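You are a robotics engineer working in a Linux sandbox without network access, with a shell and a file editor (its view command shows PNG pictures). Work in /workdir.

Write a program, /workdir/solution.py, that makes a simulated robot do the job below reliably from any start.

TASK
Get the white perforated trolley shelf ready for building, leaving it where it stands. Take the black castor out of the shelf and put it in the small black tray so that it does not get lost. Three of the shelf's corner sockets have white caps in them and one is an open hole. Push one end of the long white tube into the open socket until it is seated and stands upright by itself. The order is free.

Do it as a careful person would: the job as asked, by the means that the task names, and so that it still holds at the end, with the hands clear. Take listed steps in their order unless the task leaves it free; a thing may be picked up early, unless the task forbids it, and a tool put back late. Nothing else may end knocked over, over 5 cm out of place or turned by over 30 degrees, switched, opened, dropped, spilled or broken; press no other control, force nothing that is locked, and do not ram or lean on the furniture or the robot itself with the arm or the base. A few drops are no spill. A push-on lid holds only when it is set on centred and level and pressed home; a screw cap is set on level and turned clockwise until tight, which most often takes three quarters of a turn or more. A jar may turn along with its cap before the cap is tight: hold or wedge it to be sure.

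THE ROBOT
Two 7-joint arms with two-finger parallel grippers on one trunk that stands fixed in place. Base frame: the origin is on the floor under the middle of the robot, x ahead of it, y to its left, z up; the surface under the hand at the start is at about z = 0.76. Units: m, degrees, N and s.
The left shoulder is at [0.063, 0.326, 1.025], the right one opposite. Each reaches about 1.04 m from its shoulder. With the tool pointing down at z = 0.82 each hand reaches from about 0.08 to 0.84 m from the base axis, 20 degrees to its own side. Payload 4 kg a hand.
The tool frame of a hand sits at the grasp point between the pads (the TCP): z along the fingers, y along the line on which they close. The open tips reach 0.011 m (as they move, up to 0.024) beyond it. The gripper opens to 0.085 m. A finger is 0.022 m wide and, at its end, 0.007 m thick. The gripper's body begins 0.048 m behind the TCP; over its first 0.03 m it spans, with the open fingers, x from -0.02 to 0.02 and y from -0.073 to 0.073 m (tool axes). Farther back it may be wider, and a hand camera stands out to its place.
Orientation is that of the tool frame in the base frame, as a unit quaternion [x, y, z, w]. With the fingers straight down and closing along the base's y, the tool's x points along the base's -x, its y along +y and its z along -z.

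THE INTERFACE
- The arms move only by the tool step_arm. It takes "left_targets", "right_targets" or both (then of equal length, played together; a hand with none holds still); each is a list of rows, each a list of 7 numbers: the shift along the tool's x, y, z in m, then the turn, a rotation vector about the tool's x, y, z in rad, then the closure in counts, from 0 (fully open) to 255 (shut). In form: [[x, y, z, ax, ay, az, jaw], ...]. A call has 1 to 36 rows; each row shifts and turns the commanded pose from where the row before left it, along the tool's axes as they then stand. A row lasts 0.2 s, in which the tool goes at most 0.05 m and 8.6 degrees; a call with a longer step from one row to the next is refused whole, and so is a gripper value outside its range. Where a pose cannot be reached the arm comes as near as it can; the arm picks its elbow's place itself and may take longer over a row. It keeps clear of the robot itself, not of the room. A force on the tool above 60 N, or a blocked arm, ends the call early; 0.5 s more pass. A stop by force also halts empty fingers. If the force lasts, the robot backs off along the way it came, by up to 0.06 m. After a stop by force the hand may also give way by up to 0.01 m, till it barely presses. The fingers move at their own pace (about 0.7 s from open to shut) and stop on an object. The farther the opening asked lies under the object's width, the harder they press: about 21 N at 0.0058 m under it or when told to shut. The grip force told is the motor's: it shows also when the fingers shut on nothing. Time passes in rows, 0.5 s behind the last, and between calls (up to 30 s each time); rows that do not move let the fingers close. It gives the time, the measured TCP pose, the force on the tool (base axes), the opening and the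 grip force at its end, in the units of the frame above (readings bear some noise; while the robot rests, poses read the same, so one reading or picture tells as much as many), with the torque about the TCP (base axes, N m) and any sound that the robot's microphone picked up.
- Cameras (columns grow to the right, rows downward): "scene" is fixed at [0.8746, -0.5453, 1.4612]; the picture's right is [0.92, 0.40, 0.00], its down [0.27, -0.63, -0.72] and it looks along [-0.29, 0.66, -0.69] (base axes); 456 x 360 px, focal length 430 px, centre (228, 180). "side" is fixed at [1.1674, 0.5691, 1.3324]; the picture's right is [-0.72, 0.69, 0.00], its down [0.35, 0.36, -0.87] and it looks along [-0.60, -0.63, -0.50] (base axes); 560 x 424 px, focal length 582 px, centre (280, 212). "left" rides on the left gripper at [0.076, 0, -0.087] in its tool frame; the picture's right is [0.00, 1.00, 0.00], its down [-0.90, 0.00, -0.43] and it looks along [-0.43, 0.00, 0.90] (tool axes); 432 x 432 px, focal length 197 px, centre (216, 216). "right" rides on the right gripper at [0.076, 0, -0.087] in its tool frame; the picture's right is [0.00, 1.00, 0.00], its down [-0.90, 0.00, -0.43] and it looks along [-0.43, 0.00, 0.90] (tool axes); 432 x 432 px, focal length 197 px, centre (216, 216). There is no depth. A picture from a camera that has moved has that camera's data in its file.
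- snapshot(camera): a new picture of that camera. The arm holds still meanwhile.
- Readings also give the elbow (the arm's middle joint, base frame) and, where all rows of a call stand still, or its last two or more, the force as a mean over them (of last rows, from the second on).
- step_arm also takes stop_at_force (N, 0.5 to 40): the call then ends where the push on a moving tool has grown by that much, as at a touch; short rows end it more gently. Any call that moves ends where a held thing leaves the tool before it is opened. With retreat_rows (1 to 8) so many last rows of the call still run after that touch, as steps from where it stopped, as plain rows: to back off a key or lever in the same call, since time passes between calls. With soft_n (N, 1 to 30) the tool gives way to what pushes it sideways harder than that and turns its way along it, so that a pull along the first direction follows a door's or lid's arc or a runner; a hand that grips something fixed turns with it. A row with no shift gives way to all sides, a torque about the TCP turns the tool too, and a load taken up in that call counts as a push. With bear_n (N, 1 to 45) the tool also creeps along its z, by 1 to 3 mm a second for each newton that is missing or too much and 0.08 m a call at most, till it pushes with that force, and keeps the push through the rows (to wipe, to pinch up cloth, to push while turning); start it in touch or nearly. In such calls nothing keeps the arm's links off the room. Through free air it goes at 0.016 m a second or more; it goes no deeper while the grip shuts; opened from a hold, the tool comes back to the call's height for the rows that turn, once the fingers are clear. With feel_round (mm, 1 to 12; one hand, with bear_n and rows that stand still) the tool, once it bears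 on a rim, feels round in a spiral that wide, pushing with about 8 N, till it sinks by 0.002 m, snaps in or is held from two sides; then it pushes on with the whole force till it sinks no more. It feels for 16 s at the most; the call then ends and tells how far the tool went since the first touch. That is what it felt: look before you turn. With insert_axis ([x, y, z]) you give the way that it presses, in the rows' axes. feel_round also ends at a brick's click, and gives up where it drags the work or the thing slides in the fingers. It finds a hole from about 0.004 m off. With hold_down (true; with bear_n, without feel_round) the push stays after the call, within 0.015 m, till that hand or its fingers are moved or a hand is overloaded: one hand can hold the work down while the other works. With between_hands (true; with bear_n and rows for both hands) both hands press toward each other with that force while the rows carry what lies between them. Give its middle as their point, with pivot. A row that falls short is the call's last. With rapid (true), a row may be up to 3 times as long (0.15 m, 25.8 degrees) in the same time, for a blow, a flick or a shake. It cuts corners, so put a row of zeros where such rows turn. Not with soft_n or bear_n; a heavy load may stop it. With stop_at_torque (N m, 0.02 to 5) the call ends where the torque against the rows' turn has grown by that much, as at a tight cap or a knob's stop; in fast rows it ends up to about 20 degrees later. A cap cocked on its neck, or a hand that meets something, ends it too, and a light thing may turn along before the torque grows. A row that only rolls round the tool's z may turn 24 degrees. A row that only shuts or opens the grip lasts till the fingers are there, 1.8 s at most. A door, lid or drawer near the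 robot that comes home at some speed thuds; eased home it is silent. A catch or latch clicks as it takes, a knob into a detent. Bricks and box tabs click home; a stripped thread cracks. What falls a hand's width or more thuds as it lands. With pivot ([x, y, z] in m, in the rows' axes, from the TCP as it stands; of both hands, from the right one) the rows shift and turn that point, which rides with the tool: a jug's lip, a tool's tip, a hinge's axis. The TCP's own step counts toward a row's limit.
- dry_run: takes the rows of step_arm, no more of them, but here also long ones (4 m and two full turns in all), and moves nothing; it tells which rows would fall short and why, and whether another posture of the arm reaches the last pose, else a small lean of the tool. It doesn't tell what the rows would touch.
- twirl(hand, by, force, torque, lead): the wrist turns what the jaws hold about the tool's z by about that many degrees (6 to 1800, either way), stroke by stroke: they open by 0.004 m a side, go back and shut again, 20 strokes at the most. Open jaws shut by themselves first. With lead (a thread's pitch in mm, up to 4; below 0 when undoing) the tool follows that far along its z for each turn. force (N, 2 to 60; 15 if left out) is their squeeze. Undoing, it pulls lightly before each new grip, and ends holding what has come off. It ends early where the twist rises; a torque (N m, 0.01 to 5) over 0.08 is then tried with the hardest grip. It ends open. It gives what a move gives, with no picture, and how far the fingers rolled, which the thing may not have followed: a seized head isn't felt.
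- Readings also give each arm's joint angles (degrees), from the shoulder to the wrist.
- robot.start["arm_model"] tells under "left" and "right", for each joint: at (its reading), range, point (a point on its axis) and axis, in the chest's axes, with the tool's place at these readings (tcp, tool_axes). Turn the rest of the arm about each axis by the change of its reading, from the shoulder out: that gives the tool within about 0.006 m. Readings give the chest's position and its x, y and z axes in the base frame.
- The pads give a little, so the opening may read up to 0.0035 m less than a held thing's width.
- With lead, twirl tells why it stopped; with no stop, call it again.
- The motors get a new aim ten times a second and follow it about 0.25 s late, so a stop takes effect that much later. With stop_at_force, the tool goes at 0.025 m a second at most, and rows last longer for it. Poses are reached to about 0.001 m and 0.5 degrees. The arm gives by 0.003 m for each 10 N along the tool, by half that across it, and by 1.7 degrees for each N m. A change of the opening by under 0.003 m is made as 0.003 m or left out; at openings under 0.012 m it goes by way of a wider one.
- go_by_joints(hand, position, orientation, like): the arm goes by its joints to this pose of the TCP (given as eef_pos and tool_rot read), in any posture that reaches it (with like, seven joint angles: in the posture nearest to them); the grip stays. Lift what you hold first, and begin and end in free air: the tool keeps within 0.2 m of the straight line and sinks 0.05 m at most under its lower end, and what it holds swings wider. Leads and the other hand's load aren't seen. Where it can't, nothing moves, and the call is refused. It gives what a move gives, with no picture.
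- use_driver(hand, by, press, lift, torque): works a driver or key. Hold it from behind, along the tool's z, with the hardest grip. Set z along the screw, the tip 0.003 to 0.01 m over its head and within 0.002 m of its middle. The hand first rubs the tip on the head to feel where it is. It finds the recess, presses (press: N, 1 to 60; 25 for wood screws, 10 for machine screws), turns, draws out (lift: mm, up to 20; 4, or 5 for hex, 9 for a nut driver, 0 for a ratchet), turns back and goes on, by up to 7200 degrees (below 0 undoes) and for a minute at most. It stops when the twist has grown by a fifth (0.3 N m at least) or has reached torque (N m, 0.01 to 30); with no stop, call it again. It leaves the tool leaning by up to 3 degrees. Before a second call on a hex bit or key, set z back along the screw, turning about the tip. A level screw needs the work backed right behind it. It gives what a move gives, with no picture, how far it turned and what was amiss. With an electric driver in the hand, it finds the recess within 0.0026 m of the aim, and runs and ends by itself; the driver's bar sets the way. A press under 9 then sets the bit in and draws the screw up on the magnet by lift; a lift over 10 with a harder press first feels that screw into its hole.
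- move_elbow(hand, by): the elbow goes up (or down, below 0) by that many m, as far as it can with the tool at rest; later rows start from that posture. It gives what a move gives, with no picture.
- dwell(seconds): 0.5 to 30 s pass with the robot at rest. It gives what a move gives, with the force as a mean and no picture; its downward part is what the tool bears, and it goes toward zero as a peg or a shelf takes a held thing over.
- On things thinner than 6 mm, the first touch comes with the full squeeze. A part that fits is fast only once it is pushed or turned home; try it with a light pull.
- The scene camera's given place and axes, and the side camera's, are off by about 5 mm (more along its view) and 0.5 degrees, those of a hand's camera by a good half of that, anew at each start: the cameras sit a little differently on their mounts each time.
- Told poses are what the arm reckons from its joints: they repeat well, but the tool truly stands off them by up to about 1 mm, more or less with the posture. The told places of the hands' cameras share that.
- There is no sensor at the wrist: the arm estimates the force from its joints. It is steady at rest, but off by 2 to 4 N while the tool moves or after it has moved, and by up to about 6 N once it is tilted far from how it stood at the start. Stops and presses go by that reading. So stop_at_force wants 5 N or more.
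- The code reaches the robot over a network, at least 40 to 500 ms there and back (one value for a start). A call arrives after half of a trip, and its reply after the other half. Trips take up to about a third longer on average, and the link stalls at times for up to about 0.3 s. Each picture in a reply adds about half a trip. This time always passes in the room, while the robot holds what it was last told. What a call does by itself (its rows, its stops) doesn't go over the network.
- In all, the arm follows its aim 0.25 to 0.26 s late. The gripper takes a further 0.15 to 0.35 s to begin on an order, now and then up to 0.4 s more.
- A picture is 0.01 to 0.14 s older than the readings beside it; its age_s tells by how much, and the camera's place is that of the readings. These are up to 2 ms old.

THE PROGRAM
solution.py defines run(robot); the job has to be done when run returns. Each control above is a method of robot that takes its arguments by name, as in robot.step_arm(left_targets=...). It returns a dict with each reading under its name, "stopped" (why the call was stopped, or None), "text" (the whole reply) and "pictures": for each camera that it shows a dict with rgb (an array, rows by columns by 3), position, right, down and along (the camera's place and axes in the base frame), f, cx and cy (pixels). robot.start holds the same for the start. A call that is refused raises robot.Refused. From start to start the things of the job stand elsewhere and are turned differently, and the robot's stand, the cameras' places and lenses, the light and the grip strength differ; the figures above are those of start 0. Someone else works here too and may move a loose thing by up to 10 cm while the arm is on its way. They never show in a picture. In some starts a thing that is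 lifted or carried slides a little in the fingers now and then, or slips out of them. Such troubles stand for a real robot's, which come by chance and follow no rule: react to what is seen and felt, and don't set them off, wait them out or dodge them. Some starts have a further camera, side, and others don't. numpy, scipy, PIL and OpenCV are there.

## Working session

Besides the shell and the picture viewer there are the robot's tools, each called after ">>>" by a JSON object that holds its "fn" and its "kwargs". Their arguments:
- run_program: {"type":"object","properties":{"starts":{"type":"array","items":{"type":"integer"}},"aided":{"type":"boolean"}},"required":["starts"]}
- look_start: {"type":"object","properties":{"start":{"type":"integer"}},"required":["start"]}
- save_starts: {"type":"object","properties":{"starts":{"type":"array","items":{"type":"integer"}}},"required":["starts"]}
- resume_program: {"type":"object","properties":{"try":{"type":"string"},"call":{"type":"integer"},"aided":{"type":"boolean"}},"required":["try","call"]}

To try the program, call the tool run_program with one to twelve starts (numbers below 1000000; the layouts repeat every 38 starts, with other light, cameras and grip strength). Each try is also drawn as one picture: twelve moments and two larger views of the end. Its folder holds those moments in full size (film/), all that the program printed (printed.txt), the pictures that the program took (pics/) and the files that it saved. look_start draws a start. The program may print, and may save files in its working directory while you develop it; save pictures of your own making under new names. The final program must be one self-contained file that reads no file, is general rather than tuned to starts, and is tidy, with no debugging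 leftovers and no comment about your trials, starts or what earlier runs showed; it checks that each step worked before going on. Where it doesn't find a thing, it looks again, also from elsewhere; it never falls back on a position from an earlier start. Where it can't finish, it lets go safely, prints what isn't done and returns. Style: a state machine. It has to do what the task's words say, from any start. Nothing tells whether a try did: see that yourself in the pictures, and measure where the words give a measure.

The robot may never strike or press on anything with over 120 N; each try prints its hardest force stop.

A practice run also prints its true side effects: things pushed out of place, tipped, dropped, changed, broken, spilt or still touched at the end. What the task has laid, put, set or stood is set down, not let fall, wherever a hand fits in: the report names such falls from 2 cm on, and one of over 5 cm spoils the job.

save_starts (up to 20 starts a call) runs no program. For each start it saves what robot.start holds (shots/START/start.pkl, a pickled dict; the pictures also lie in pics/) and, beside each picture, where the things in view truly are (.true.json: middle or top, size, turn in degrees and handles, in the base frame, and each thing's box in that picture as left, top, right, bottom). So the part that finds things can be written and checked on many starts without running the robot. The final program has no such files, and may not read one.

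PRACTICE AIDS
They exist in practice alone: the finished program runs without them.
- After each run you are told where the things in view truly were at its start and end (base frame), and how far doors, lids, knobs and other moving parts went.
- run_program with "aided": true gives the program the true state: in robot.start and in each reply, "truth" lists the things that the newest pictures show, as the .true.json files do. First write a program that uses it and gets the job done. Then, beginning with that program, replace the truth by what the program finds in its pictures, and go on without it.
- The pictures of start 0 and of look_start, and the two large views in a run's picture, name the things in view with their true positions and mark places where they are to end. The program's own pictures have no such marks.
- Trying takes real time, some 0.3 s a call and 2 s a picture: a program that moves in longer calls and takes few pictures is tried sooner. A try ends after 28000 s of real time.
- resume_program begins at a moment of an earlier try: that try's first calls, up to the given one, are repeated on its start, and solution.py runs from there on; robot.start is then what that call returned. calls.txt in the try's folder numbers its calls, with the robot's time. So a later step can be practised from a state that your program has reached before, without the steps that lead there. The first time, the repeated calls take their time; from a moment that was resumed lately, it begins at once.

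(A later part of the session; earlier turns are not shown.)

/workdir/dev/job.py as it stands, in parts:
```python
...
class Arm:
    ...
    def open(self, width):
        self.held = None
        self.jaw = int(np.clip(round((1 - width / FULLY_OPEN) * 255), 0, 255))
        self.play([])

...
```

>>> {"fn": "run_program", "kwargs": {"starts": [1010,2037,5002,10019,20014,50035,100006,200023,300002,500035,700030,900025]}}

```text
start 1010: the program ran to its end; ended at 164 s after 77 calls; force stops 0; side effects: none; picture: runs/023_start1010/film.png
truly, at the start (base frame, m): castor middle [0.67, -0.104, 0.77], turned -90.0 degrees; make-up tray middle [0.886, 0.033, 0.772], turned 37.0 degrees; plastic tube middle [0.67, 0.17, 0.766], turned 89.0 degrees; single tray near right corner socket top [0.591, 0.07, 0.778], turned -90.0 degrees; end cap middle [0.591, -0.21, 0.786], turned -90.0 degrees; first castor swivel middle [0.67, -0.082, 0.777], turned to 0.0 degrees (shut 0.0, open 360.0); first castor wheel middle [0.67, -0.076, 0.779], turned to -94.9 degrees (shut 0.0, open 360.0); shelf tray middle [0.67, -0.07, 0.777], turned -90.0 degrees; end cap middle [0.749, -0.21, 0.786], turned -90.0 degrees; end cap middle [0.749, 0.07, 0.786], turned -90.0 degrees
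truly, at the end (base frame, m): castor middle [0.873, 0.039, 0.773], turned 158.0 degrees; make-up tray middle [0.886, 0.033, 0.772], turned 37.0 degrees; plastic tube middle [0.59, 0.07, 0.901], turned -45.0 degrees; single tray near right corner socket top [0.59, 0.07, 0.778], turned -90.0 degrees; end cap middle [0.59, -0.211, 0.786], turned -83.0 degrees; shelf tray middle [0.669, -0.07, 0.777], turned -90.0 degrees; end cap middle [0.749, 0.07, 0.786], turned -83.0 degrees; end cap middle [0.749, -0.21, 0.786], turned -96.0 degrees; first castor swivel middle [0.894, 0.031, 0.779], turned to -1.5 degrees (shut 0.0, open 360.0); first castor wheel middle [0.899, 0.029, 0.78], turned to -244.8 degrees (shut 0.0, open 360.0)
truly, parts that move: first castor swivel turns from 0 (shut) to 360 (open) degrees: 0 at the start, -1.5 to 0 on the way, -1.5 at the end; first castor wheel turns from 0 (shut) to 360 (open) degrees: -94.9 at the start, -245.8 to -94.5 on the way, -244.8 at the end
The castor is in the tray.
The tube stands in the socket.

start 2037: the program ran to its end; ended at 211 s after 100 calls; force stops 0; side effects: none; picture: runs/023_start2037/film.png
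truly, at the start (base frame, m): castor middle [0.72, -0.154, 0.77], turned -90.0 degrees; make-up tray middle [0.912, -0.046, 0.772], turned -27.0 degrees; plastic tube middle [0.72, 0.12, 0.766], turned 89.0 degrees; single tray near right corner socket top [0.641, 0.02, 0.778], turned -90.0 degrees; end cap middle [0.641, -0.26, 0.786], turned -90.0 degrees; first castor wheel middle [0.72, -0.126, 0.779], turned to -94.9 degrees (shut 0.0, open 360.0)
truly, at the end (base frame, m): castor middle [0.901, -0.052, 0.772], turned 120.0 degrees; make-up tray middle [0.912, -0.046, 0.772], turned -27.0 degrees; plastic tube middle [0.64, 0.019, 0.901], turned -49.0 degrees; single tray near right corner socket top [0.64, 0.019, 0.778], turned -90.0 degrees; end cap middle [0.64, -0.261, 0.786], turned -83.0 degrees; shelf tray middle [0.72, -0.12, 0.777], turned -90.0 degrees; end cap middle [0.799, 0.02, 0.786], turned -96.0 degrees; end cap middle [0.8, -0.261, 0.786], turned -96.0 degrees
truly, parts that move: first castor wheel turns from 0 (shut) to 360 (open) degrees: -94.9 at the start, -246.7 to -93 on the way, -96.2 at the end; first castor swivel turns from 0 (shut) to 360 (open) degrees: 0 at the start, -1.4 to 1.6 on the way, 1.6 at the end
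LAY_CASTOR: the right hand did not get to its place: None
The castor is in the tray.
The tube stands in the socket.

start 5002: the program ran to its end; ended at 164 s after 74 calls; force stops 0; side effects: none; picture: runs/023_start5002/film.png
truly, at the start (base frame, m): castor middle [0.72, -0.104, 0.77], turned -90.0 degrees; make-up tray middle [0.941, -0.11, 0.772], turned -43.0 degrees; plastic tube middle [0.72, 0.17, 0.766], turned 89.0 degrees; single tray near right corner socket top [0.641, 0.07, 0.778], turned -90.0 degrees
truly, at the end (base frame, m): castor middle [0.964, -0.111, 0.773], turned 12.0 degrees; make-up tray middle [0.941, -0.11, 0.772], turned -43.0 degrees; plastic tube middle [0.641, 0.07, 0.901], turned -44.0 degrees; single tray near right corner socket top [0.641, 0.07, 0.778], turned -90.0 degrees; end cap middle [0.64, -0.21, 0.786], turned -83.0 degrees; shelf tray middle [0.72, -0.07, 0.777], turned -90.0 degrees; end cap middle [0.8, 0.07, 0.786], turned -83.0 degrees; end cap middle [0.8, -0.211, 0.786], turned -97.0 degrees
truly, parts that move: first castor swivel turns from 0 (shut) to 360 (open) degrees: 0 at the start, -1.1 to 0.1 on the way, -0.9 at the end; first castor wheel turns from 0 (shut) to 360 (open) degrees: -94.9 at the start, -245.7 to -94.9 on the way, -245.3 at the end
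The castor is in the tray.
The tube stands in the socket.

start 10019: the program ran to its end; ended at 164 s after 77 calls; force stops 0; side effects: none; picture: runs/023_start10019/film.png
truly, at the start (base frame, m): castor middle [0.67, -0.154, 0.77], turned -90.0 degrees; make-up tray middle [0.862, -0.046, 0.772], turned -139.0 degrees; plastic tube middle [0.67, 0.12, 0.766], turned 89.0 degrees; single tray near right corner socket top [0.591, 0.02, 0.778], turned -90.0 degrees; end cap middle [0.591, -0.26, 0.786], turned -90.0 degrees; first castor swivel middle [0.67, -0.132, 0.777], turned to 0.0 degrees (shut 0.0, open 360.0); first castor wheel middle [0.67, -0.126, 0.779], turned to -94.9 degrees (shut 0.0, open 360.0); end cap middle [0.749, -0.26, 0.786], turned -90.0 degrees; shelf tray middle [0.67, -0.12, 0.777], turned -90.0 degrees; end cap middle [0.749, 0.02, 0.786], turned -90.0 degrees
truly, at the end (base frame, m): castor middle [0.88, -0.042, 0.773], turned 22.0 degrees; make-up tray middle [0.862, -0.046, 0.772], turned -139.0 degrees; plastic tube middle [0.59, 0.02, 0.901], turned -50.0 degrees; single tray near right corner socket top [0.59, 0.02, 0.778], turned -90.0 degrees; shelf tray middle [0.67, -0.12, 0.777], turned -90.0 degrees; end cap middle [0.59, -0.261, 0.786], turned -83.0 degrees; end cap middle [0.749, 0.02, 0.786], turned -83.0 degrees; end cap middle [0.749, -0.261, 0.786], turned -97.0 degrees; first castor wheel middle [0.853, -0.051, 0.78], turned to -243.0 degrees (shut 0.0, open 360.0); first castor swivel middle [0.859, -0.049, 0.779], turned to 1.6 degrees (shut 0.0, open 360.0)
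truly, parts that move: first castor swivel turns from 0 (shut) to 360 (open) degrees: 0 at the start, 0 to 1.6 on the way, 1.6 at the end; first castor wheel turns from 0 (shut) to 360 (open) degrees: -94.9 at the start, -244.6 to -94.6 on the way, -243 at the end
The castor is in the tray.
The tube stands in the socket.

start 20014: the program ran to its end; ended at 183 s after 72 calls; force stops 0; side effects: none; picture: runs/023_start20014/film.png
truly, at the start (base frame, m): castor middle [0.72, -0.154, 0.77], turned -90.0 degrees; make-up tray middle [0.875, -0.224, 0.772], turned 11.0 degrees; plastic tube middle [0.72, 0.12, 0.766], turned 89.0 degrees; single tray near right corner socket top [0.641, 0.02, 0.778], turned -90.0 degrees; end cap middle [0.641, -0.26, 0.786], turned -90.0 degrees; first castor wheel middle [0.72, -0.126, 0.779], turned to -94.9 degrees (shut 0.0, open 360.0); first castor swivel middle [0.72, -0.132, 0.777], turned to 0.0 degrees (shut 0.0, open 360.0); shelf tray middle [0.72, -0.12, 0.777], turned -90.0 degrees
truly, at the end (base frame, m): castor middle [0.893, -0.224, 0.773], turned 6.0 degrees; make-up tray middle [0.875, -0.224, 0.772], turned 11.0 degrees; plastic tube middle [0.64, 0.02, 0.901], turned -48.0 degrees; single tray near right corner socket top [0.64, 0.02, 0.778], turned -90.0 degrees; end cap middle [0.639, -0.26, 0.786], turned -96.0 degrees; shelf tray middle [0.719, -0.12, 0.777], turned -90.0 degrees; end cap middle [0.8, 0.02, 0.786], turned -96.0 degrees; end cap middle [0.799, -0.261, 0.786], turned -97.0 degrees; first castor wheel middle [0.865, -0.228, 0.78], turned to -244.3 degrees (shut 0.0, open 360.0); first castor swivel middle [0.871, -0.227, 0.779], turned to -0.3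 degrees (shut 0.0, open 360.0)
truly, parts that move: first castor wheel turns from 0 (shut) to 360 (open) degrees: -94.9 at the start, -245.1 to -93.8 on the way, -244.3 at the end; first castor swivel turns from 0 (shut) to 360 (open) degrees: 0 at the start, -0.3 to 0.6 on the way, -0.3 at the end
The castor is in the tray.
The tube stands in the socket.

start 50035: the program ran to its end; ended at 170 s after 76 calls; force stops 0; side effects: none; picture: runs/023_start50035/film.png
truly, at the start (base frame, m): castor middle [0.67, -0.154, 0.77], turned -90.0 degrees; make-up tray middle [0.844, -0.131, 0.772], turned -69.0 degrees; plastic tube middle [0.67, 0.12, 0.766], turned 89.0 degrees; single tray near right corner socket top [0.591, 0.02, 0.778], turned -90.0 degrees; end cap middle [0.591, -0.26, 0.786], turned -90.0 degrees; first castor swivel middle [0.67, -0.132, 0.777], turned to 0.0 degrees (shut 0.0, open 360.0); first castor wheel middle [0.67, -0.126, 0.779], turned to -94.9 degrees (shut 0.0, open 360.0); shelf tray middle [0.67, -0.12, 0.777], turned -90.0 degrees; end cap middle [0.749, 0.02, 0.786], turned -90.0 degrees; end cap middle [0.749, -0.26, 0.786], turned -90.0 degrees
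truly, at the end (base frame, m): castor middle [0.862, -0.129, 0.773], turned 15.0 degrees; make-up tray middle [0.844, -0.131, 0.772], turned -69.0 degrees; plastic tube middle [0.59, 0.02, 0.901], turned -49.0 degrees; single tray near right corner socket top [0.59, 0.02, 0.778], turned -90.0 degrees; shelf tray middle [0.671, -0.119, 0.777], turned -90.0 degrees; end cap middle [0.592, -0.26, 0.786], turned -83.0 degrees; end cap middle [0.75, 0.022, 0.786], turned -83.0 degrees; end cap middle [0.752, -0.259, 0.786], turned -96.0 degrees; first castor wheel middle [0.834, -0.135, 0.78], turned to -244.9 degrees (shut 0.0, open 360.0); first castor swivel middle [0.84, -0.134, 0.779], turned to 0.7 degrees (shut 0.0, open 360.0)
truly, parts that move: first castor swivel turns from 0 (shut) to 360 (open) degrees: 0 at the start, 0 to 0.8 on the way, 0.7 at the end; first castor wheel turns from 0 (shut) to 360 (open) degrees: -94.9 at the start, -245.7 to -94.7 on the way, -244.9 at the end
The castor is in the tray.
The tube stands in the socket.

start 100006: the program ran to its end; ended at 172 s after 74 calls; force stops 0; side effects: none; picture: runs/023_start100006/film.png
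truly, at the start (base frame, m): castor middle [0.72, -0.154, 0.77], turned -90.0 degrees; make-up tray middle [0.929, -0.158, 0.772], turned 38.0 degrees; plastic tube middle [0.72, 0.12, 0.766], turned 89.0 degrees; single tray near right corner socket top [0.641, 0.02, 0.778], turned -90.0 degrees; end cap middle [0.641, -0.26, 0.786], turned -90.0 degrees; end cap middle [0.799, 0.02, 0.786], turned -90.0 degrees; first castor wheel middle [0.72, -0.126, 0.779], turned to -94.9 degrees (shut 0.0, open 360.0); first castor swivel middle [0.72, -0.132, 0.777], turned to 0.0 degrees (shut 0.0, open 360.0); shelf tray middle [0.72, -0.12, 0.777], turned -90.0 degrees
truly, at the end (base frame, m): castor middle [0.946, -0.154, 0.773], turned 9.0 degrees; make-up tray middle [0.929, -0.158, 0.772], turned 38.0 degrees; plastic tube middle [0.64, 0.02, 0.901], turned -48.0 degrees; single tray near right corner socket top [0.64, 0.02, 0.778], turned -90.0 degrees; end cap middle [0.64, -0.26, 0.786], turned -83.0 degrees; shelf tray middle [0.72, -0.12, 0.777], turned -90.0 degrees; end cap middle [0.8, 0.02, 0.786], turned -83.0 degrees; end cap middle [0.799, -0.26, 0.786], turned -97.0 degrees
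truly, parts that move: first castor wheel turns from 0 (shut) to 360 (open) degrees: -94.9 at the start, -243.6 to -92.7 on the way, -242.5 at the end; first castor swivel turns from 0 (shut) to 360 (open) degrees: 0 at the start, -1.4 to 0 on the way, -0.4 at the end
The castor is in the tray.
The tube stands in the socket.

start 200023: the program ran to its end; ended at 201 s after 92 calls; force stops 0; side effects: none; picture: runs/023_start200023/film.png
truly, at the start (base frame, m): castor middle [0.72, -0.154, 0.77], turned -90.0 degrees; make-up tray middle [0.885, -0.132, 0.772], turned 174.0 degrees; plastic tube middle [0.72, 0.12, 0.766], turned 89.0 degrees; single tray near right corner socket top [0.641, 0.02, 0.778], turned -90.0 degrees; end cap middle [0.641, -0.26, 0.786], turned -90.0 degrees; first castor swivel middle [0.72, -0.132, 0.777], turned to 0.0 degrees (shut 0.0, open 360.0); first castor wheel middle [0.72, -0.126, 0.779], turned to -94.9 degrees (shut 0.0, open 360.0); shelf tray middle [0.72, -0.12, 0.777], turned -90.0 degrees; end cap middle [0.799, -0.26, 0.786], turned -90.0 degrees; end cap middle [0.799, 0.02, 0.786], turned -90.0 degrees
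truly, at the end (base frame, m): 
truly, parts that move: first castor swivel turns from 0 (shut) to 360 (open) degrees: 0 at the start, -0.8 to 0.3 on the way, -0.7 at the end; first castor wheel turns from 0 (shut) to 360 (open) degrees: -94.9 at the start, -249.3 to -94.9 on the way, -249.3 at the end
The socket is not where it was.
The castor is in the tray.
The tube stands in the socket.

start 300002: the program ran to its end; ended at 161 s after 75 calls; force stops 0; side effects: none; picture: runs/023_start300002/film.png
truly, at the start (base frame, m): castor middle [0.62, -0.154, 0.77], turned -90.0 degrees; make-up tray middle [0.789, -0.178, 0.772], turned 9.0 degrees; plastic tube middle [0.62, 0.12, 0.766], turned 89.0 degrees; single tray near right corner socket top [0.541, 0.02, 0.778], turned -90.0 degrees; end cap middle [0.541, -0.26, 0.786], turned -90.0 degrees; first castor swivel middle [0.62, -0.132, 0.777], turned to 0.0 degrees (shut 0.0, open 360.0); first castor wheel middle [0.62, -0.126, 0.779], turned to -94.9 degrees (shut 0.0, open 360.0); shelf tray middle [0.62, -0.12, 0.777], turned -90.0 degrees; end cap middle [0.699, -0.26, 0.786], turned -90.0 degrees; end cap middle [0.699, 0.02, 0.786], turned -90.0 degrees
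truly, at the end (base frame, m): castor middle [0.808, -0.174, 0.773], turned 10.0 degrees; make-up tray middle [0.789, -0.178, 0.772], turned 9.0 degrees; plastic tube middle [0.541, 0.019, 0.901], turned -52.0 degrees; single tray near right corner socket top [0.541, 0.019, 0.778], turned -90.0 degrees; shelf tray middle [0.62, -0.121, 0.777], turned -90.0 degrees; end cap middle [0.7, 0.019, 0.786], turned -83.0 degrees; end cap middle [0.54, -0.261, 0.786], turned -83.0 degrees; end cap middle [0.7, -0.261, 0.786], turned -97.0 degrees; first castor wheel middle [0.78, -0.18, 0.78], turned to -240.6 degrees (shut 0.0, open 360.0); first castor swivel middle [0.787, -0.179, 0.779], turned to -1.2 degrees (shut 0.0, open 360.0)
truly, parts that move: first castor swivel turns from 0 (shut) to 360 (open) degrees: 0 at the start, -1.2 to 0 on the way, -1.2 at the end; first castor wheel turns from 0 (shut) to 360 (open) degrees: -94.9 at the start, -242.3 to -93.8 on the way, -240.6 at the end
The castor is in the tray.
The tube stands in the socket.

start 500035: the program ran to its end; ended at 181 s after 74 calls; force stops 0; side effects: none; picture: runs/023_start500035/film.png
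truly, at the start (base frame, m): castor middle [0.72, -0.204, 0.77], turned -90.0 degrees; make-up tray middle [0.949, -0.083, 0.772], turned 6.0 degrees; plastic tube middle [0.72, 0.07, 0.766], turned 89.0 degrees; single tray near right corner socket top [0.64, -0.03, 0.778], turned -90.0 degrees; end cap middle [0.641, -0.31, 0.786], turned -90.0 degrees; first castor wheel middle [0.72, -0.176, 0.779], turned to -94.9 degrees (shut 0.0, open 360.0); first castor swivel middle [0.72, -0.182, 0.777], turned to 0.0 degrees (shut 0.0, open 360.0); shelf tray middle [0.72, -0.17, 0.777], turned -90.0 degrees; end cap middle [0.799, -0.31, 0.786], turned -90.0 degrees
truly, at the end (base frame, m): castor middle [0.971, -0.076, 0.773], turned 13.0 degrees; make-up tray middle [0.949, -0.083, 0.772], turned 6.0 degrees; plastic tube middle [0.642, -0.028, 0.901], turned 46.0 degrees; single tray near right corner socket top [0.642, -0.028, 0.778], turned -91.0 degrees; end cap middle [0.64, -0.309, 0.786], turned -84.0 degrees; shelf tray middle [0.721, -0.169, 0.777], turned -91.0 degrees; end cap middle [0.802, -0.03, 0.786], turned -84.0 degrees; end cap middle [0.799, -0.31, 0.786], turned -97.0 degrees
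truly, parts that move: first castor wheel turns from 0 (shut) to 360 (open) degrees: -94.9 at the start, -245.9 to -94.7 on the way, -244.4 at the end; first castor swivel turns from 0 (shut) to 360 (open) degrees: 0 at the start, -1.5 to 0.2 on the way, -1.3 at the end; lower organiser drawer slides from 0 (shut) to 120 (open) mm: 0 at the start, 0 to 0 on the way, 0 at the end
The castor is in the tray.
The tube stands in the socket.

start 700030: the program ran to its end; ended at 164 s after 75 calls; force stops 0; side effects: none; picture: runs/023_start700030/film.png
truly, at the start (base frame, m): castor middle [0.62, -0.104, 0.77], turned -90.0 degrees; make-up tray middle [0.78, 0.03, 0.772], turned 165.0 degrees; plastic tube middle [0.62, 0.17, 0.766], turned 89.0 degrees; single tray near right corner socket top [0.541, 0.07, 0.778], turned -90.0 degrees; end cap middle [0.541, -0.21, 0.786], turned -90.0 degrees; first castor wheel middle [0.62, -0.076, 0.779], turned to -94.9 degrees (shut 0.0, open 360.0); first castor swivel middle [0.62, -0.082, 0.777], turned to 0.0 degrees (shut 0.0, open 360.0); shelf tray middle [0.62, -0.07, 0.777], turned -90.0 degrees; end cap middle [0.699, -0.21, 0.786], turned -90.0 degrees; end cap middle [0.699, 0.07, 0.786], turned -90.0 degrees
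truly, at the end (base frame, m): castor middle [0.763, 0.035, 0.773], turned 159.0 degrees; make-up tray middle [0.78, 0.03, 0.772], turned 165.0 degrees; plastic tube middle [0.542, 0.07, 0.901], turned -48.0 degrees; single tray near right corner socket top [0.542, 0.07, 0.778], turned -90.0 degrees; shelf tray middle [0.621, -0.07, 0.777], turned -90.0 degrees; end cap middle [0.701, 0.07, 0.786], turned -84.0 degrees; end cap middle [0.54, -0.21, 0.786], turned -84.0 degrees; first castor swivel middle [0.783, 0.027, 0.779], turned to 0.6 degrees (shut 0.0, open 360.0); first castor wheel middle [0.789, 0.025, 0.78], turned to -245.2 degrees (shut 0.0, open 360.0); end cap middle [0.699, -0.211, 0.786], turned -84.0 degrees
truly, parts that move: first castor wheel turns from 0 (shut) to 360 (open) degrees: -94.9 at the start, -246.2 to -94.5 on the way, -245.2 at the end; first castor swivel turns from 0 (shut) to 360 (open) degrees: 0 at the start, 0 to 0.6 on the way, 0.6 at the end
The castor is in the tray.
The tube stands in the socket.

start 900025: the program ran to its end; ended at 209 s after 96 calls; force stops 0; side effects: none; picture: runs/023_start900025/film.png
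truly, at the start (base frame, m): castor middle [0.67, -0.154, 0.77], turned -90.0 degrees; make-up tray middle [0.869, 0.037, 0.772], turned -32.0 degrees; plastic tube middle [0.67, 0.12, 0.766], turned 89.0 degrees; single tray near right corner socket top [0.591, 0.02, 0.778], turned -90.0 degrees; end cap middle [0.591, -0.26, 0.786], turned -90.0 degrees; first castor wheel middle [0.67, -0.126, 0.779], turned to -94.9 degrees (shut 0.0, open 360.0); first castor swivel middle [0.67, -0.132, 0.777], turned to 0.0 degrees (shut 0.0, open 360.0); shelf tray middle [0.67, -0.12, 0.777], turned -90.0 degrees; end cap middle [0.749, -0.26, 0.786], turned -90.0 degrees; end cap middle [0.749, 0.02, 0.786], turned -90.0 degrees
truly, at the end (base frame, m): castor middle [0.854, 0.04, 0.773], turned 160.0 degrees; make-up tray middle [0.869, 0.037, 0.772], turned -32.0 degrees; plastic tube middle [0.59, 0.019, 0.901], turned -51.0 degrees; single tray near right corner socket top [0.59, 0.019, 0.778], turned -90.0 degrees; shelf tray middle [0.669, -0.12, 0.777], turned -90.0 degrees; end cap middle [0.59, -0.261, 0.786], turned -96.0 degrees; end cap middle [0.749, 0.02, 0.786], turned -83.0 degrees; end cap middle [0.749, -0.26, 0.786], turned -83.0 degrees; first castor swivel middle [0.875, 0.033, 0.779], turned to -0.4 degrees (shut 0.0, open 360.0); first castor wheel middle [0.881, 0.031, 0.78], turned to -243.9 degrees (shut 0.0, open 360.0)
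truly, parts that move: first castor wheel turns from 0 (shut) to 360 (open) degrees: -94.9 at the start, -244.9 to -94.2 on the way, -243.9 at the end; first castor swivel turns from 0 (shut) to 360 (open) degrees: 0 at the start, -0.4 to 0 on the way, -0.4 at the end
The castor is in the tray.
The tube stands in the socket.
```

```bash
cd /workdir; ls runs | tail -15; cat runs/023_start200023/printed.txt; cat runs/023_start200023/calls.txt | tail -70; ls runs/023_start200023 runs/023_start200023/film; ls runs/023_start200023/pics | tail -30
```

```text
022_start133
022_start134
022_start135
023_start100006
023_start10019
023_start1010
023_start200023
023_start20014
023_start2037
023_start300002
023_start500035
023_start5002
023_start50035
023_start700030
023_start900025
The socket is not where it was.
The castor is in the tray.
The tube stands in the socket.
23 67.4 s snapshot
24 69.6 s step_arm
25 71.5 s step_arm
26 74.2 s go_by_joints
27 78.3 s go_by_joints
28 78.5 s snapshot
29 78.8 s snapshot
30 90.5 s go_by_joints
31 90.7 s dry_run
32 93.2 s step_arm
33 93.4 s snapshot
34 95.6 s step_arm
35 95.7 s snapshot
36 97.9 s step_arm
37 101.5 s step_arm
38 104.2 s step_arm
39 108.0 s step_arm
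40 109.2 s step_arm
41 110.9 s step_arm
42 111.1 s snapshot
43 111.4 s dry_run
44 119.3 s step_arm
45 121.8 s step_arm
46 122.0 s dry_run
47 124.4 s step_arm
48 124.6 s dry_run
49 129.8 s step_arm
50 130.0 s snapshot
51 130.3 s snapshot
52 130.6 s dry_run
53 133.3 s step_arm
54 136.2 s step_arm
55 142.6 s go_by_joints
56 142.8 s snapshot
57 148.1 s go_by_joints
58 148.3 s dry_run
59 150.8 s step_arm
60 151.0 s dry_run
61 156.2 s step_arm
62 156.4 s snapshot
63 156.7 s snapshot
64 159.1 s step_arm
65 159.3 s snapshot
66 159.6 s snapshot
67 161.4 s step_arm
68 161.6 s snapshot
69 161.8 s snapshot
70 163.4 s step_arm
71 163.6 s snapshot
72 163.9 s snapshot
73 165.7 s step_arm
74 170.6 s step_arm
75 171.7 s step_arm
76 173.8 s step_arm
77 175.9 s step_arm
78 178.0 s step_arm
79 180.1 s step_arm
80 182.1 s step_arm
81 184.2 s step_arm
82 186.4 s step_arm
83 188.4 s step_arm
84 190.5 s step_arm
85 192.6 s step_arm
86 194.9 s step_arm
87 195.1 s snapshot
88 195.4 s snapshot
89 195.7 s dry_run
90 198.4 s step_arm
91 198.6 s dry_run
92 201.1 s step_arm
runs/023_start200023:
calls.txt
film
film.png
pics
printed.txt
solution.py

runs/023_start200023/film:
00_0s.png
01_20s.png
02_35s.png
03_59s.png
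04_72s.png
05_90s.png
06_102s.png
07_119s.png
08_143s.png
09_171s.png
10_191s.png
11_201s.png
047_left.json
047_left.png
056_left.json
056_left.png
066_left.json
066_left.png
067_right.json
067_right.png
073_right.json
073_right.png
080_left.json
080_left.png
081_right.json
081_right.png
084_left.json
084_left.png
085_right.json
085_right.png
087_left.json
087_left.png
088_right.json
088_right.png
090_left.json
090_left.png
091_right.json
091_right.png
109_right.json
109_right.png
110_left.json
110_left.png
```

View /workdir/runs/023_start200023/film.png

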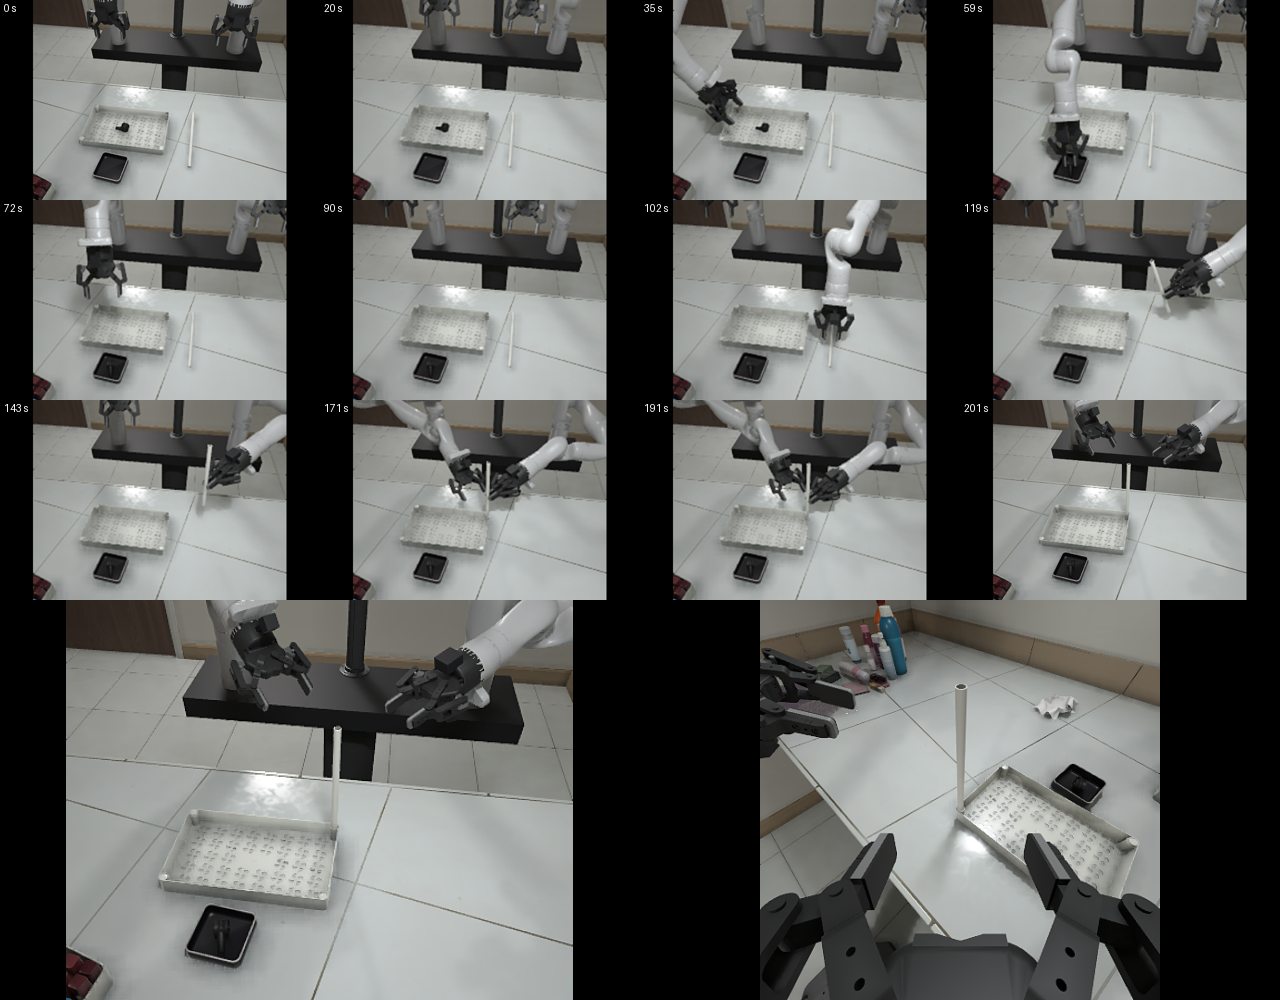

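```bash
cd /workdir; ls runs/023_start200023/pics/*.png | xargs -n1 basename | tr '\n' ' '; echo; grep -n "not where it was" -B60 -A25 dev/job.py | sed -n 1,200p
```

```text
000_left.png 000_right.png 000_scene.png 000_side.png 005_right.png 006_left.png 012_right.png 021_right.png 026_right.png 031_right.png 038_right.png 039_left.png 044_left.png 047_left.png 056_left.png 066_left.png 067_right.png 073_right.png 080_left.png 081_right.png 084_left.png 085_right.png 087_left.png 088_right.png 090_left.png 091_right.png 109_right.png 110_left.png 
411-            print(trouble)
412-            self.plan = CastorPlan(self.nearest_first(self.tray.centre)[0], 45, BY_WHEEL[0], True)
413-            return State.CHECK_TRAY
414-        self.plan = self.plan_castor()
415-        return State.LOCATE_CASTOR
416-
417-    def plan_castor(self):
418-        """The handiest plan among those that keep the fingers clearest of walls."""
419-        arms = self.nearest_first(self.tray.centre)
420-        plans = [CastorPlan(arm, pitch, hold, True) for pitch in (55, 45, 35) for arm in arms for hold in BY_WHEEL]
421-        plans += [CastorPlan(arm, pitch, hold, False) for holds in (BY_WHEEL, BY_STEM, BY_TREAD)
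422-                  for pitch in (75, 60) for arm in self.nearest_first(self.castor.wheel) for hold in holds]
423-        for plan in sorted(plans, key=lambda plan: -min(self.clearance(plan), 0.006)):
424-            if self.clearance(plan) > 0.0 and plan.works(self.castor, self.tray, self.shelf):
425-                return plan
426-        raise Trouble("the fingers cannot get at the castor")
427-
428-    def clearance(self, plan):
429-        return plan.clearance(self.castor, (self.shelf, self.tray))
430-
431-    def locate_castor(self):
432-        plan, arm, expected = self.plan, self.plan.arm, self.castor
433-        self.other(arm).step_aside()
434-        arm.move(plan.watch_castor(expected))
435-        view = arm.look()
436-        castor = find_castor([view], self.tray, expected.wheel, 0.04, 0.45)
437-        if castor is None or apart(castor.wheel, expected.wheel) > 0.025:
438-            raise Trouble("the castor does not lie where it did")
439-        if self.shelf.outside(castor.wheel) > 0:
440-            castor.wheel = view.slide_to(castor.wheel, WHEEL_Z - SHELF_FLOOR)
441-        self.castor = castor
442-        if abs(wrap(castor.stem - expected.stem)) < 30 and self.clearance(plan) > 0.0:
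443-            return State.TAKE_CASTOR
444-        print("The grip on the castor is planned anew.")
445-        arm.move(arm.pose + 0.10 * UP)
446-        self.plan = self.plan_castor()
447-        return State.LOCATE_CASTOR
448-
449-    def take_castor(self):
450-        plan, arm = self.plan, self.plan.arm
451-        grasp = plan.grasp(self.castor)
452-        arm.open(plan.hold.opening)
453-        arm.move(grasp + 0.045 * UP)
454-        arm.feel(grasp, step=0.004, force=8)
455-        if arm.pose.position[2] > grasp.position[2] + 0.006:
456-            raise Trouble("the fingers met something above the castor")
457-        arm.grip(0.016 if plan.to_tray else 0.007, plan.hold.opening - 0.005)
458-        arm.move(grasp + (plan.CARRY_Z - WHEEL_Z) * UP, step=0.015)
459-        if plan.to_tray:
460-            return State.CARRY_CASTOR
461-        print("The castor is laid in the shelf's middle, to be taken anew.")
462-        self.put_castor_back()
463-        self.withdraw(arm)
464-        return State.CHOOSE
465-
466-    def carry_castor(self):
467-        plan, arm = self.plan, self.plan.arm
468-        arm.move(plan.watch_tray(self.tray), step=0.025)
469-        tray = find_tray([arm.look()])
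470-        if tray is None:
471:            print("The tray is not where it was.")
472-            self.tray = self.survey("castor").find("tray", find_tray)
473-            self.other(arm).step_aside()
474-            return State.CARRY_CASTOR
475-        moved = apart(tray.centre, self.tray.centre) > 0.03
476-        self.tray = tray
477-        return State.CARRY_CASTOR if moved else State.LAY_CASTOR
478-
479-    def lay_castor(self):
480-        arm = self.plan.arm
481-        laying = self.plan.lay_down(self.tray.centre)
482-        lying = self.lower_castor(laying)
483-        if not lying or not tray_is_there(arm.look(), self.tray):
484-            print("The castor did not come to lie in the tray.")
485-            arm.move(arm.pose + (laying[0].position[2] - arm.pose.position[2]) * UP, step=0.015)
486-            return State.CARRY_CASTOR
487-        self.let_go(arm)
488-        return State.CHECK_TRAY
489-
490-    def lower_castor(self, laying):
491-        """Tells whether the wheel came down to the height at which it lies."""
492-        arm = self.plan.arm
493-        arm.move(*laying[:2], step=0.02)
494-        if not arm.feel(*laying[2:], step=0.003, force=8):
495-            arm.feel(laying[-1] + -0.010 * UP, force=5)
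496-        return arm.pose.position[2] < laying[-1].position[2] + 0.009
--
560-            print("The tube's end does not show; it is taken to be where it was seen from above.")
561-            self.reach = plan.REACH
562-        if self.reach is not None and abs(self.reach - plan.REACH) < 0.015:
563-            return State.TURN_TUBE
564-        arm.open(opening)
565-        if self.reach is None:
566-            raise Trouble("the tube's end does not show in front of the fingers")
567-        print("The tube is taken anew, at the right distance from its end.")
568-        plan.tube.point = plan.tube.at(self.reach - plan.REACH)
569-        arm.move(arm.pose + 0.04 * UP, step=0.015)
570-        return State.TAKE_TUBE
571-
572-    def held_tube(self):
573-        """The held tube from the grip toward its lower end, as far as it is known."""
574-        pose = self.plan.arm.pose
575-        return Line(pose.point(TUBE_GRIP), pose.rotation @ self.hanging)
576-
577-    def turn_tube(self):
578-        arm, socket = self.plan.arm, self.shelf.socket
579-        for plan in TubePlan.variants(arm, self.plan.tube, socket):
580-            if plan.works(socket, from_afar=False):
581-                self.plan = plan
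582-                arm.move(*plan.turning(), step=0.02)
583-                return State.BRING_TUBE
584-        raise Trouble("the arm has no room to turn the tube")
585-
586-    def find_socket(self):
587-        arm = self.plan.arm
588-        self.withdraw(self.other(arm))
589-        self.carry_tube_high(self.plan.turning()[-1])
590-        self.shelf = self.survey("tube").find("shelf with an open socket", find_shelf)
591-        self.other(arm).step_aside()
592-        return State.BRING_TUBE
593-
594-    def bring_tube(self):
595-        plan, arm, socket = self.plan, self.plan.arm, self.shelf.socket
596-        stage = plan.stage(socket) + (self.reach - plan.REACH) * UP
597-        if not arm.reaches(stage):
598-            raise Trouble("the socket is out of reach")
599-        arm.move(stage, step=0.02)
600-        self.rim_touch = None
601-        watcher = self.other(arm)
602-        for between in (90, 100, 110, 120, 75, 130, 60):
603-            pose = Pose.watching(socket, plan.approach + between * arm.outward, 30, 0.14, lead=8.5)
604-            if watcher.reaches(pose + 0.10 * UP, pose):
605-                watcher.move(pose + 0.10 * UP, pose)
606-                return State.ALIGN_TUBE
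607-        raise Trouble("the other hand finds no place from which to watch the socket")
608-
609-    def align_tube(self):
610-        """Bring the tube upright over the socket, as both cameras see it."""
611-        arm = self.plan.arm
612-        guesses, radius = [self.shelf.socket] * 2, 0.02
613-        for _ in range(8):
614-            views = [arm.look(), self.other(arm).look()]
615-            holes = [find_hole(view, guess, radius) for view, guess in zip(views, guesses)]
616-            if self.rim_touch and all(hole is None for hole in holes):
617-                print("The tube covers the socket's mouth, and may have slid into it.")
618-                return State.SEAT_TUBE
619-            if any(hole is None for hole in holes):
620:                print("The socket is not where it was.")
621-                return State.FIND_SOCKET
622-            guesses, radius = holes, 0.008
623-            held = self.held_tube()
624-            lines = [trace_tube(view, held, (0.025, self.reach - 0.01), (0.008, 0.018)) for view in views]
625-            if min(line.score for line in lines) < 0.45:
626-                raise Trouble("the tube does not show under the fingers")
627-
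628-            normals = np.array([sight_normal(view, line) for view, line in zip(views, lines)])
629-            misses = [normal @ (hole - view.origin) for normal, hole, view in zip(normals, holes, views)]
630-            shift = np.append(np.linalg.solve(normals[:, :2], misses), 0.0)
631-            axis = unit(np.cross(*normals))
632-            axis *= -np.sign(axis[2])
633-            self.hanging = arm.pose.rotation.T @ axis
634-            drop = self.measure_drop(views[0], lines[0], holes[0] - shift)
635-            gap = drop - self.reach
636-            self.rim_touch = arm.pose + shift + -gap * UP
637-
638-            tilted = angle(axis, -UP) > 1.2
639-            if not tilted and np.linalg.norm(shift) < 0.0007 and gap < self.HOVER + 0.004:
640-                return State.ENTER_SOCKET
641-            pose = arm.pose.turned(axis, -UP, held.point + drop * axis) if tilted else arm.pose
642-            arm.move(pose + shift, pose + shift + (self.HOVER - gap) * UP, step=0.006)
643-        raise Trouble("the tube does not come to hang over the socket")
644-
645-    def measure_drop(self, view, line, level):
```

```bash
cd /workdir; cat runs/023_start2037/printed.txt; cat runs/023_start2037/calls.txt | head -70 | tr '\n' ';'; echo; ls runs/023_start2037/pics/*.png | xargs -n1 basename | tr '\n' ' '
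```

```text
LAY_CASTOR: the right hand did not get to its place: None
The castor is in the tray.
The tube stands in the socket.
1 9.3 s go_by_joints;2 20.0 s go_by_joints;3 20.0 s snapshot;4 20.1 s snapshot;5 26.9 s dry_run;6 31.0 s go_by_joints;7 35.2 s step_arm;8 35.2 s snapshot;9 37.2 s step_arm;10 38.8 s step_arm;11 42.1 s step_arm;12 43.6 s step_arm;13 45.8 s step_arm;14 49.1 s step_arm;15 49.2 s snapshot;16 52.3 s step_arm;17 53.5 s step_arm;18 57.3 s step_arm;19 62.2 s step_arm;20 64.9 s step_arm;21 66.7 s step_arm;22 68.4 s step_arm;23 68.5 s dry_run;24 70.6 s step_arm;25 72.2 s step_arm;26 75.3 s go_by_joints;27 79.3 s go_by_joints;28 79.3 s snapshot;29 79.4 s snapshot;30 85.9 s dry_run;31 86.0 s dry_run;32 86.0 s dry_run;33 90.0 s go_by_joints;34 93.0 s step_arm;35 93.0 s snapshot;36 94.9 s step_arm;37 96.6 s step_arm;38 100.0 s step_arm;39 101.5 s step_arm;40 103.7 s step_arm;41 105.2 s step_arm;42 105.2 s snapshot;43 108.5 s step_arm;44 113.4 s step_arm;45 115.5 s step_arm;46 115.5 s snapshot;47 117.1 s step_arm;48 119.1 s step_arm;49 121.3 s step_arm;50 121.4 s snapshot;51 123.3 s step_arm;52 124.9 s step_arm;53 127.8 s go_by_joints;54 131.8 s go_by_joints;55 131.8 s snapshot;56 131.9 s snapshot;57 140.8 s go_by_joints;58 140.9 s dry_run;59 143.2 s step_arm;60 143.3 s snapshot;61 145.3 s step_arm;62 145.3 s snapshot;63 147.3 s step_arm;64 150.8 s step_arm;65 153.2 s step_arm;66 156.4 s step_arm;67 157.6 s step_arm;68 159.1 s step_arm;69 159.2 s snapshot;70 159.2 s dry_run;
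000_left.png 000_right.png 000_scene.png 000_side.png 005_right.png 006_left.png 012_right.png 021_right.png 038_right.png 039_left.png 047_right.png 055_right.png 061_right.png 066_right.png 072_right.png 073_left.png 078_left.png 080_left.png 089_left.png 098_left.png 099_right.png 102_left.png 103_right.png 119_right.png 120_left.png 
```

```bash
cd /workdir; grep -n "^def find_hole" -A48 dev/vision.py; grep -n "^class View" -A40 dev/vision.py; cat runs/023_start200023/pics/066_left.json; python - <<'E'
from PIL import Image
ims=[Image.open(f'runs/023_start200023/pics/{n}.png').convert('RGB') for n in ['066_left','067_right','080_left','081_right']]
W=Image.new('RGB',(1296,1296))
for i,im in enumerate(ims):
    W.paste(im.resize((648,648),Image.LANCZOS),((i%2)*648,(i//2)*648))
W.save('/tmp/a.png')
E
```

```text
265:def find_hole(view, guess, reach):
266-    """The middle of an open socket's mouth within reach of guess."""
267-    plan = Plan(view, guess, RIM_Z, reach + 0.010, 0.00025)
268-    slopes = np.gradient(cv2.GaussianBlur(plan.tone, (0, 0), 1.5))
269-    directions = [heading(degrees) for degrees in range(0, 360, 10)]
270-    score = np.zeros(plan.tone.shape)
271-    for outward in directions:
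272-        rise = np.nan_to_num(np.tanh((slopes[0] * outward[0] + slopes[1] * outward[1]) / 0.05))
273-        offset = outward * (SOCKET_RADIUS - 0.0003) / plan.step
274-        score += shifted(shifted(rise, offset[0], 0), offset[1], 1) / len(directions)
275-    score[~plan.within(reach)] = -1.0
276-    index = peak(cv2.GaussianBlur(score, (0, 0), 1.0))
277-    return plan.place(index) if score[index] > 0.6 else None
278-
279-
280-# ----------------------------------------------------------------------------
281-# The black things: tray and castor
282-# ----------------------------------------------------------------------------
283-class Tray(Box):
284-    HALF = TRAY_HALF
285-    TOP = TABLE_Z + 0.024
286-    SHADES = (0.85, 1.15)    # where black may begin: the tray's floor can gleam, and shadows can be deep
287-
288-
289-@dataclass
290-class Castor:
291-    wheel: np.ndarray
292-    stem: float     # heading along the stem, away from the wheel
293-    side: int       # 0 on its tread; on its side 1 or -1, as the stem passes left or right of the axle
294-    score: float = 0.0
295-
296-    def on_stem(self, distance):
297-        aside = self.side * heading(self.stem + 90) if self.side else -UP
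298-        return self.wheel + distance * heading(self.stem) + STEM_OFFSET * aside
299-
300-    def parts(self):
301-        axle = WHEEL_WIDTH / 2 * (UP if self.side else heading(self.stem + 90))
302-        return (cylinder(self.wheel - axle, self.wheel + axle, WHEEL_RADIUS),
303-                cylinder(*map(self.on_stem, STEM_ENDS), STEM_RADIUS))
304-
305-
306-def cylinder(start, end, radius):
307-    """Points round both ends of a cylinder."""
308-    across = np.linalg.svd([end - start])[2][1:]
309-    turns = np.linspace(0, 2 * np.pi, 16, endpoint=False)
310-    circle = radius * np.column_stack([np.cos(turns), np.sin(turns)]) @ across
311-    return np.vstack([start + circle, end + circle])
312-
313-
84:class View:
85-    """A hand camera's picture as log brightness; what the hands cover is NaN."""
86-
87-    def __init__(self, picture, fingertip, hidden=()):
88-        self.origin = np.asarray(picture["position"], float)
89-        self.axes = np.array([picture["right"], picture["down"], picture["along"]], float)
90-        self.f = picture["f"]
91-        self.centre = np.array([picture["cx"], picture["cy"]]) - 0.5
92-        grey = np.asarray(picture["rgb"], np.float32).mean(axis=2)
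93-        self.tone = np.log(grey + 8.0)
94-        covered = np.zeros(grey.shape, np.uint8)
95-        covered[int(self.project(fingertip)[0][1]):] = 1
96-        for point, radius in hidden:
97-            pixel, depth = self.project(point)
98-            if depth > radius:
99-                cv2.circle(covered, tuple(int(c) for c in pixel), int(self.f * radius / depth), 1, -1)
100-        self.tone[covered > 0] = np.nan
101-
102-    def project(self, points):
103-        local = (np.asarray(points) - self.origin) @ self.axes.T
104-        depth = np.maximum(local[..., 2:], 1e-3)
105-        return self.centre + self.f * local[..., :2] / depth, local[..., 2]
106-
107-    def sample(self, points):
108-        pixels, _ = self.project(points)
109-        values = ndimage.map_coordinates(self.tone, [pixels[..., 1].ravel(), pixels[..., 0].ravel()],
110-                                         order=1, cval=np.nan)
111-        return values.reshape(pixels.shape[:-1])
112-
113-    def slide_to(self, points, z):
114-        """The points at height z that lie on the same lines of sight."""
115-        rays = points - self.origin
116-        return self.origin + rays * (z - self.origin[2]) / rays[..., 2:]
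117-
118-
119-class Plan:
120-    """A view redrawn on a level square: rows run along x, columns along y."""
121-
122-    def __init__(self, view, centre, z, half, step):
123-        self.view = view
124-        self.step = step
{"position": [0.5584, 0.1149, 0.8931], "right": [0.7397, 0.673, -0.0044], "down": [-0.0569, 0.069, 0.996], "along": [0.6705, -0.7365, 0.0894], "f": 197.0, "cx": 216.0, "cy": 216.0, "age_s": 0.116}
```

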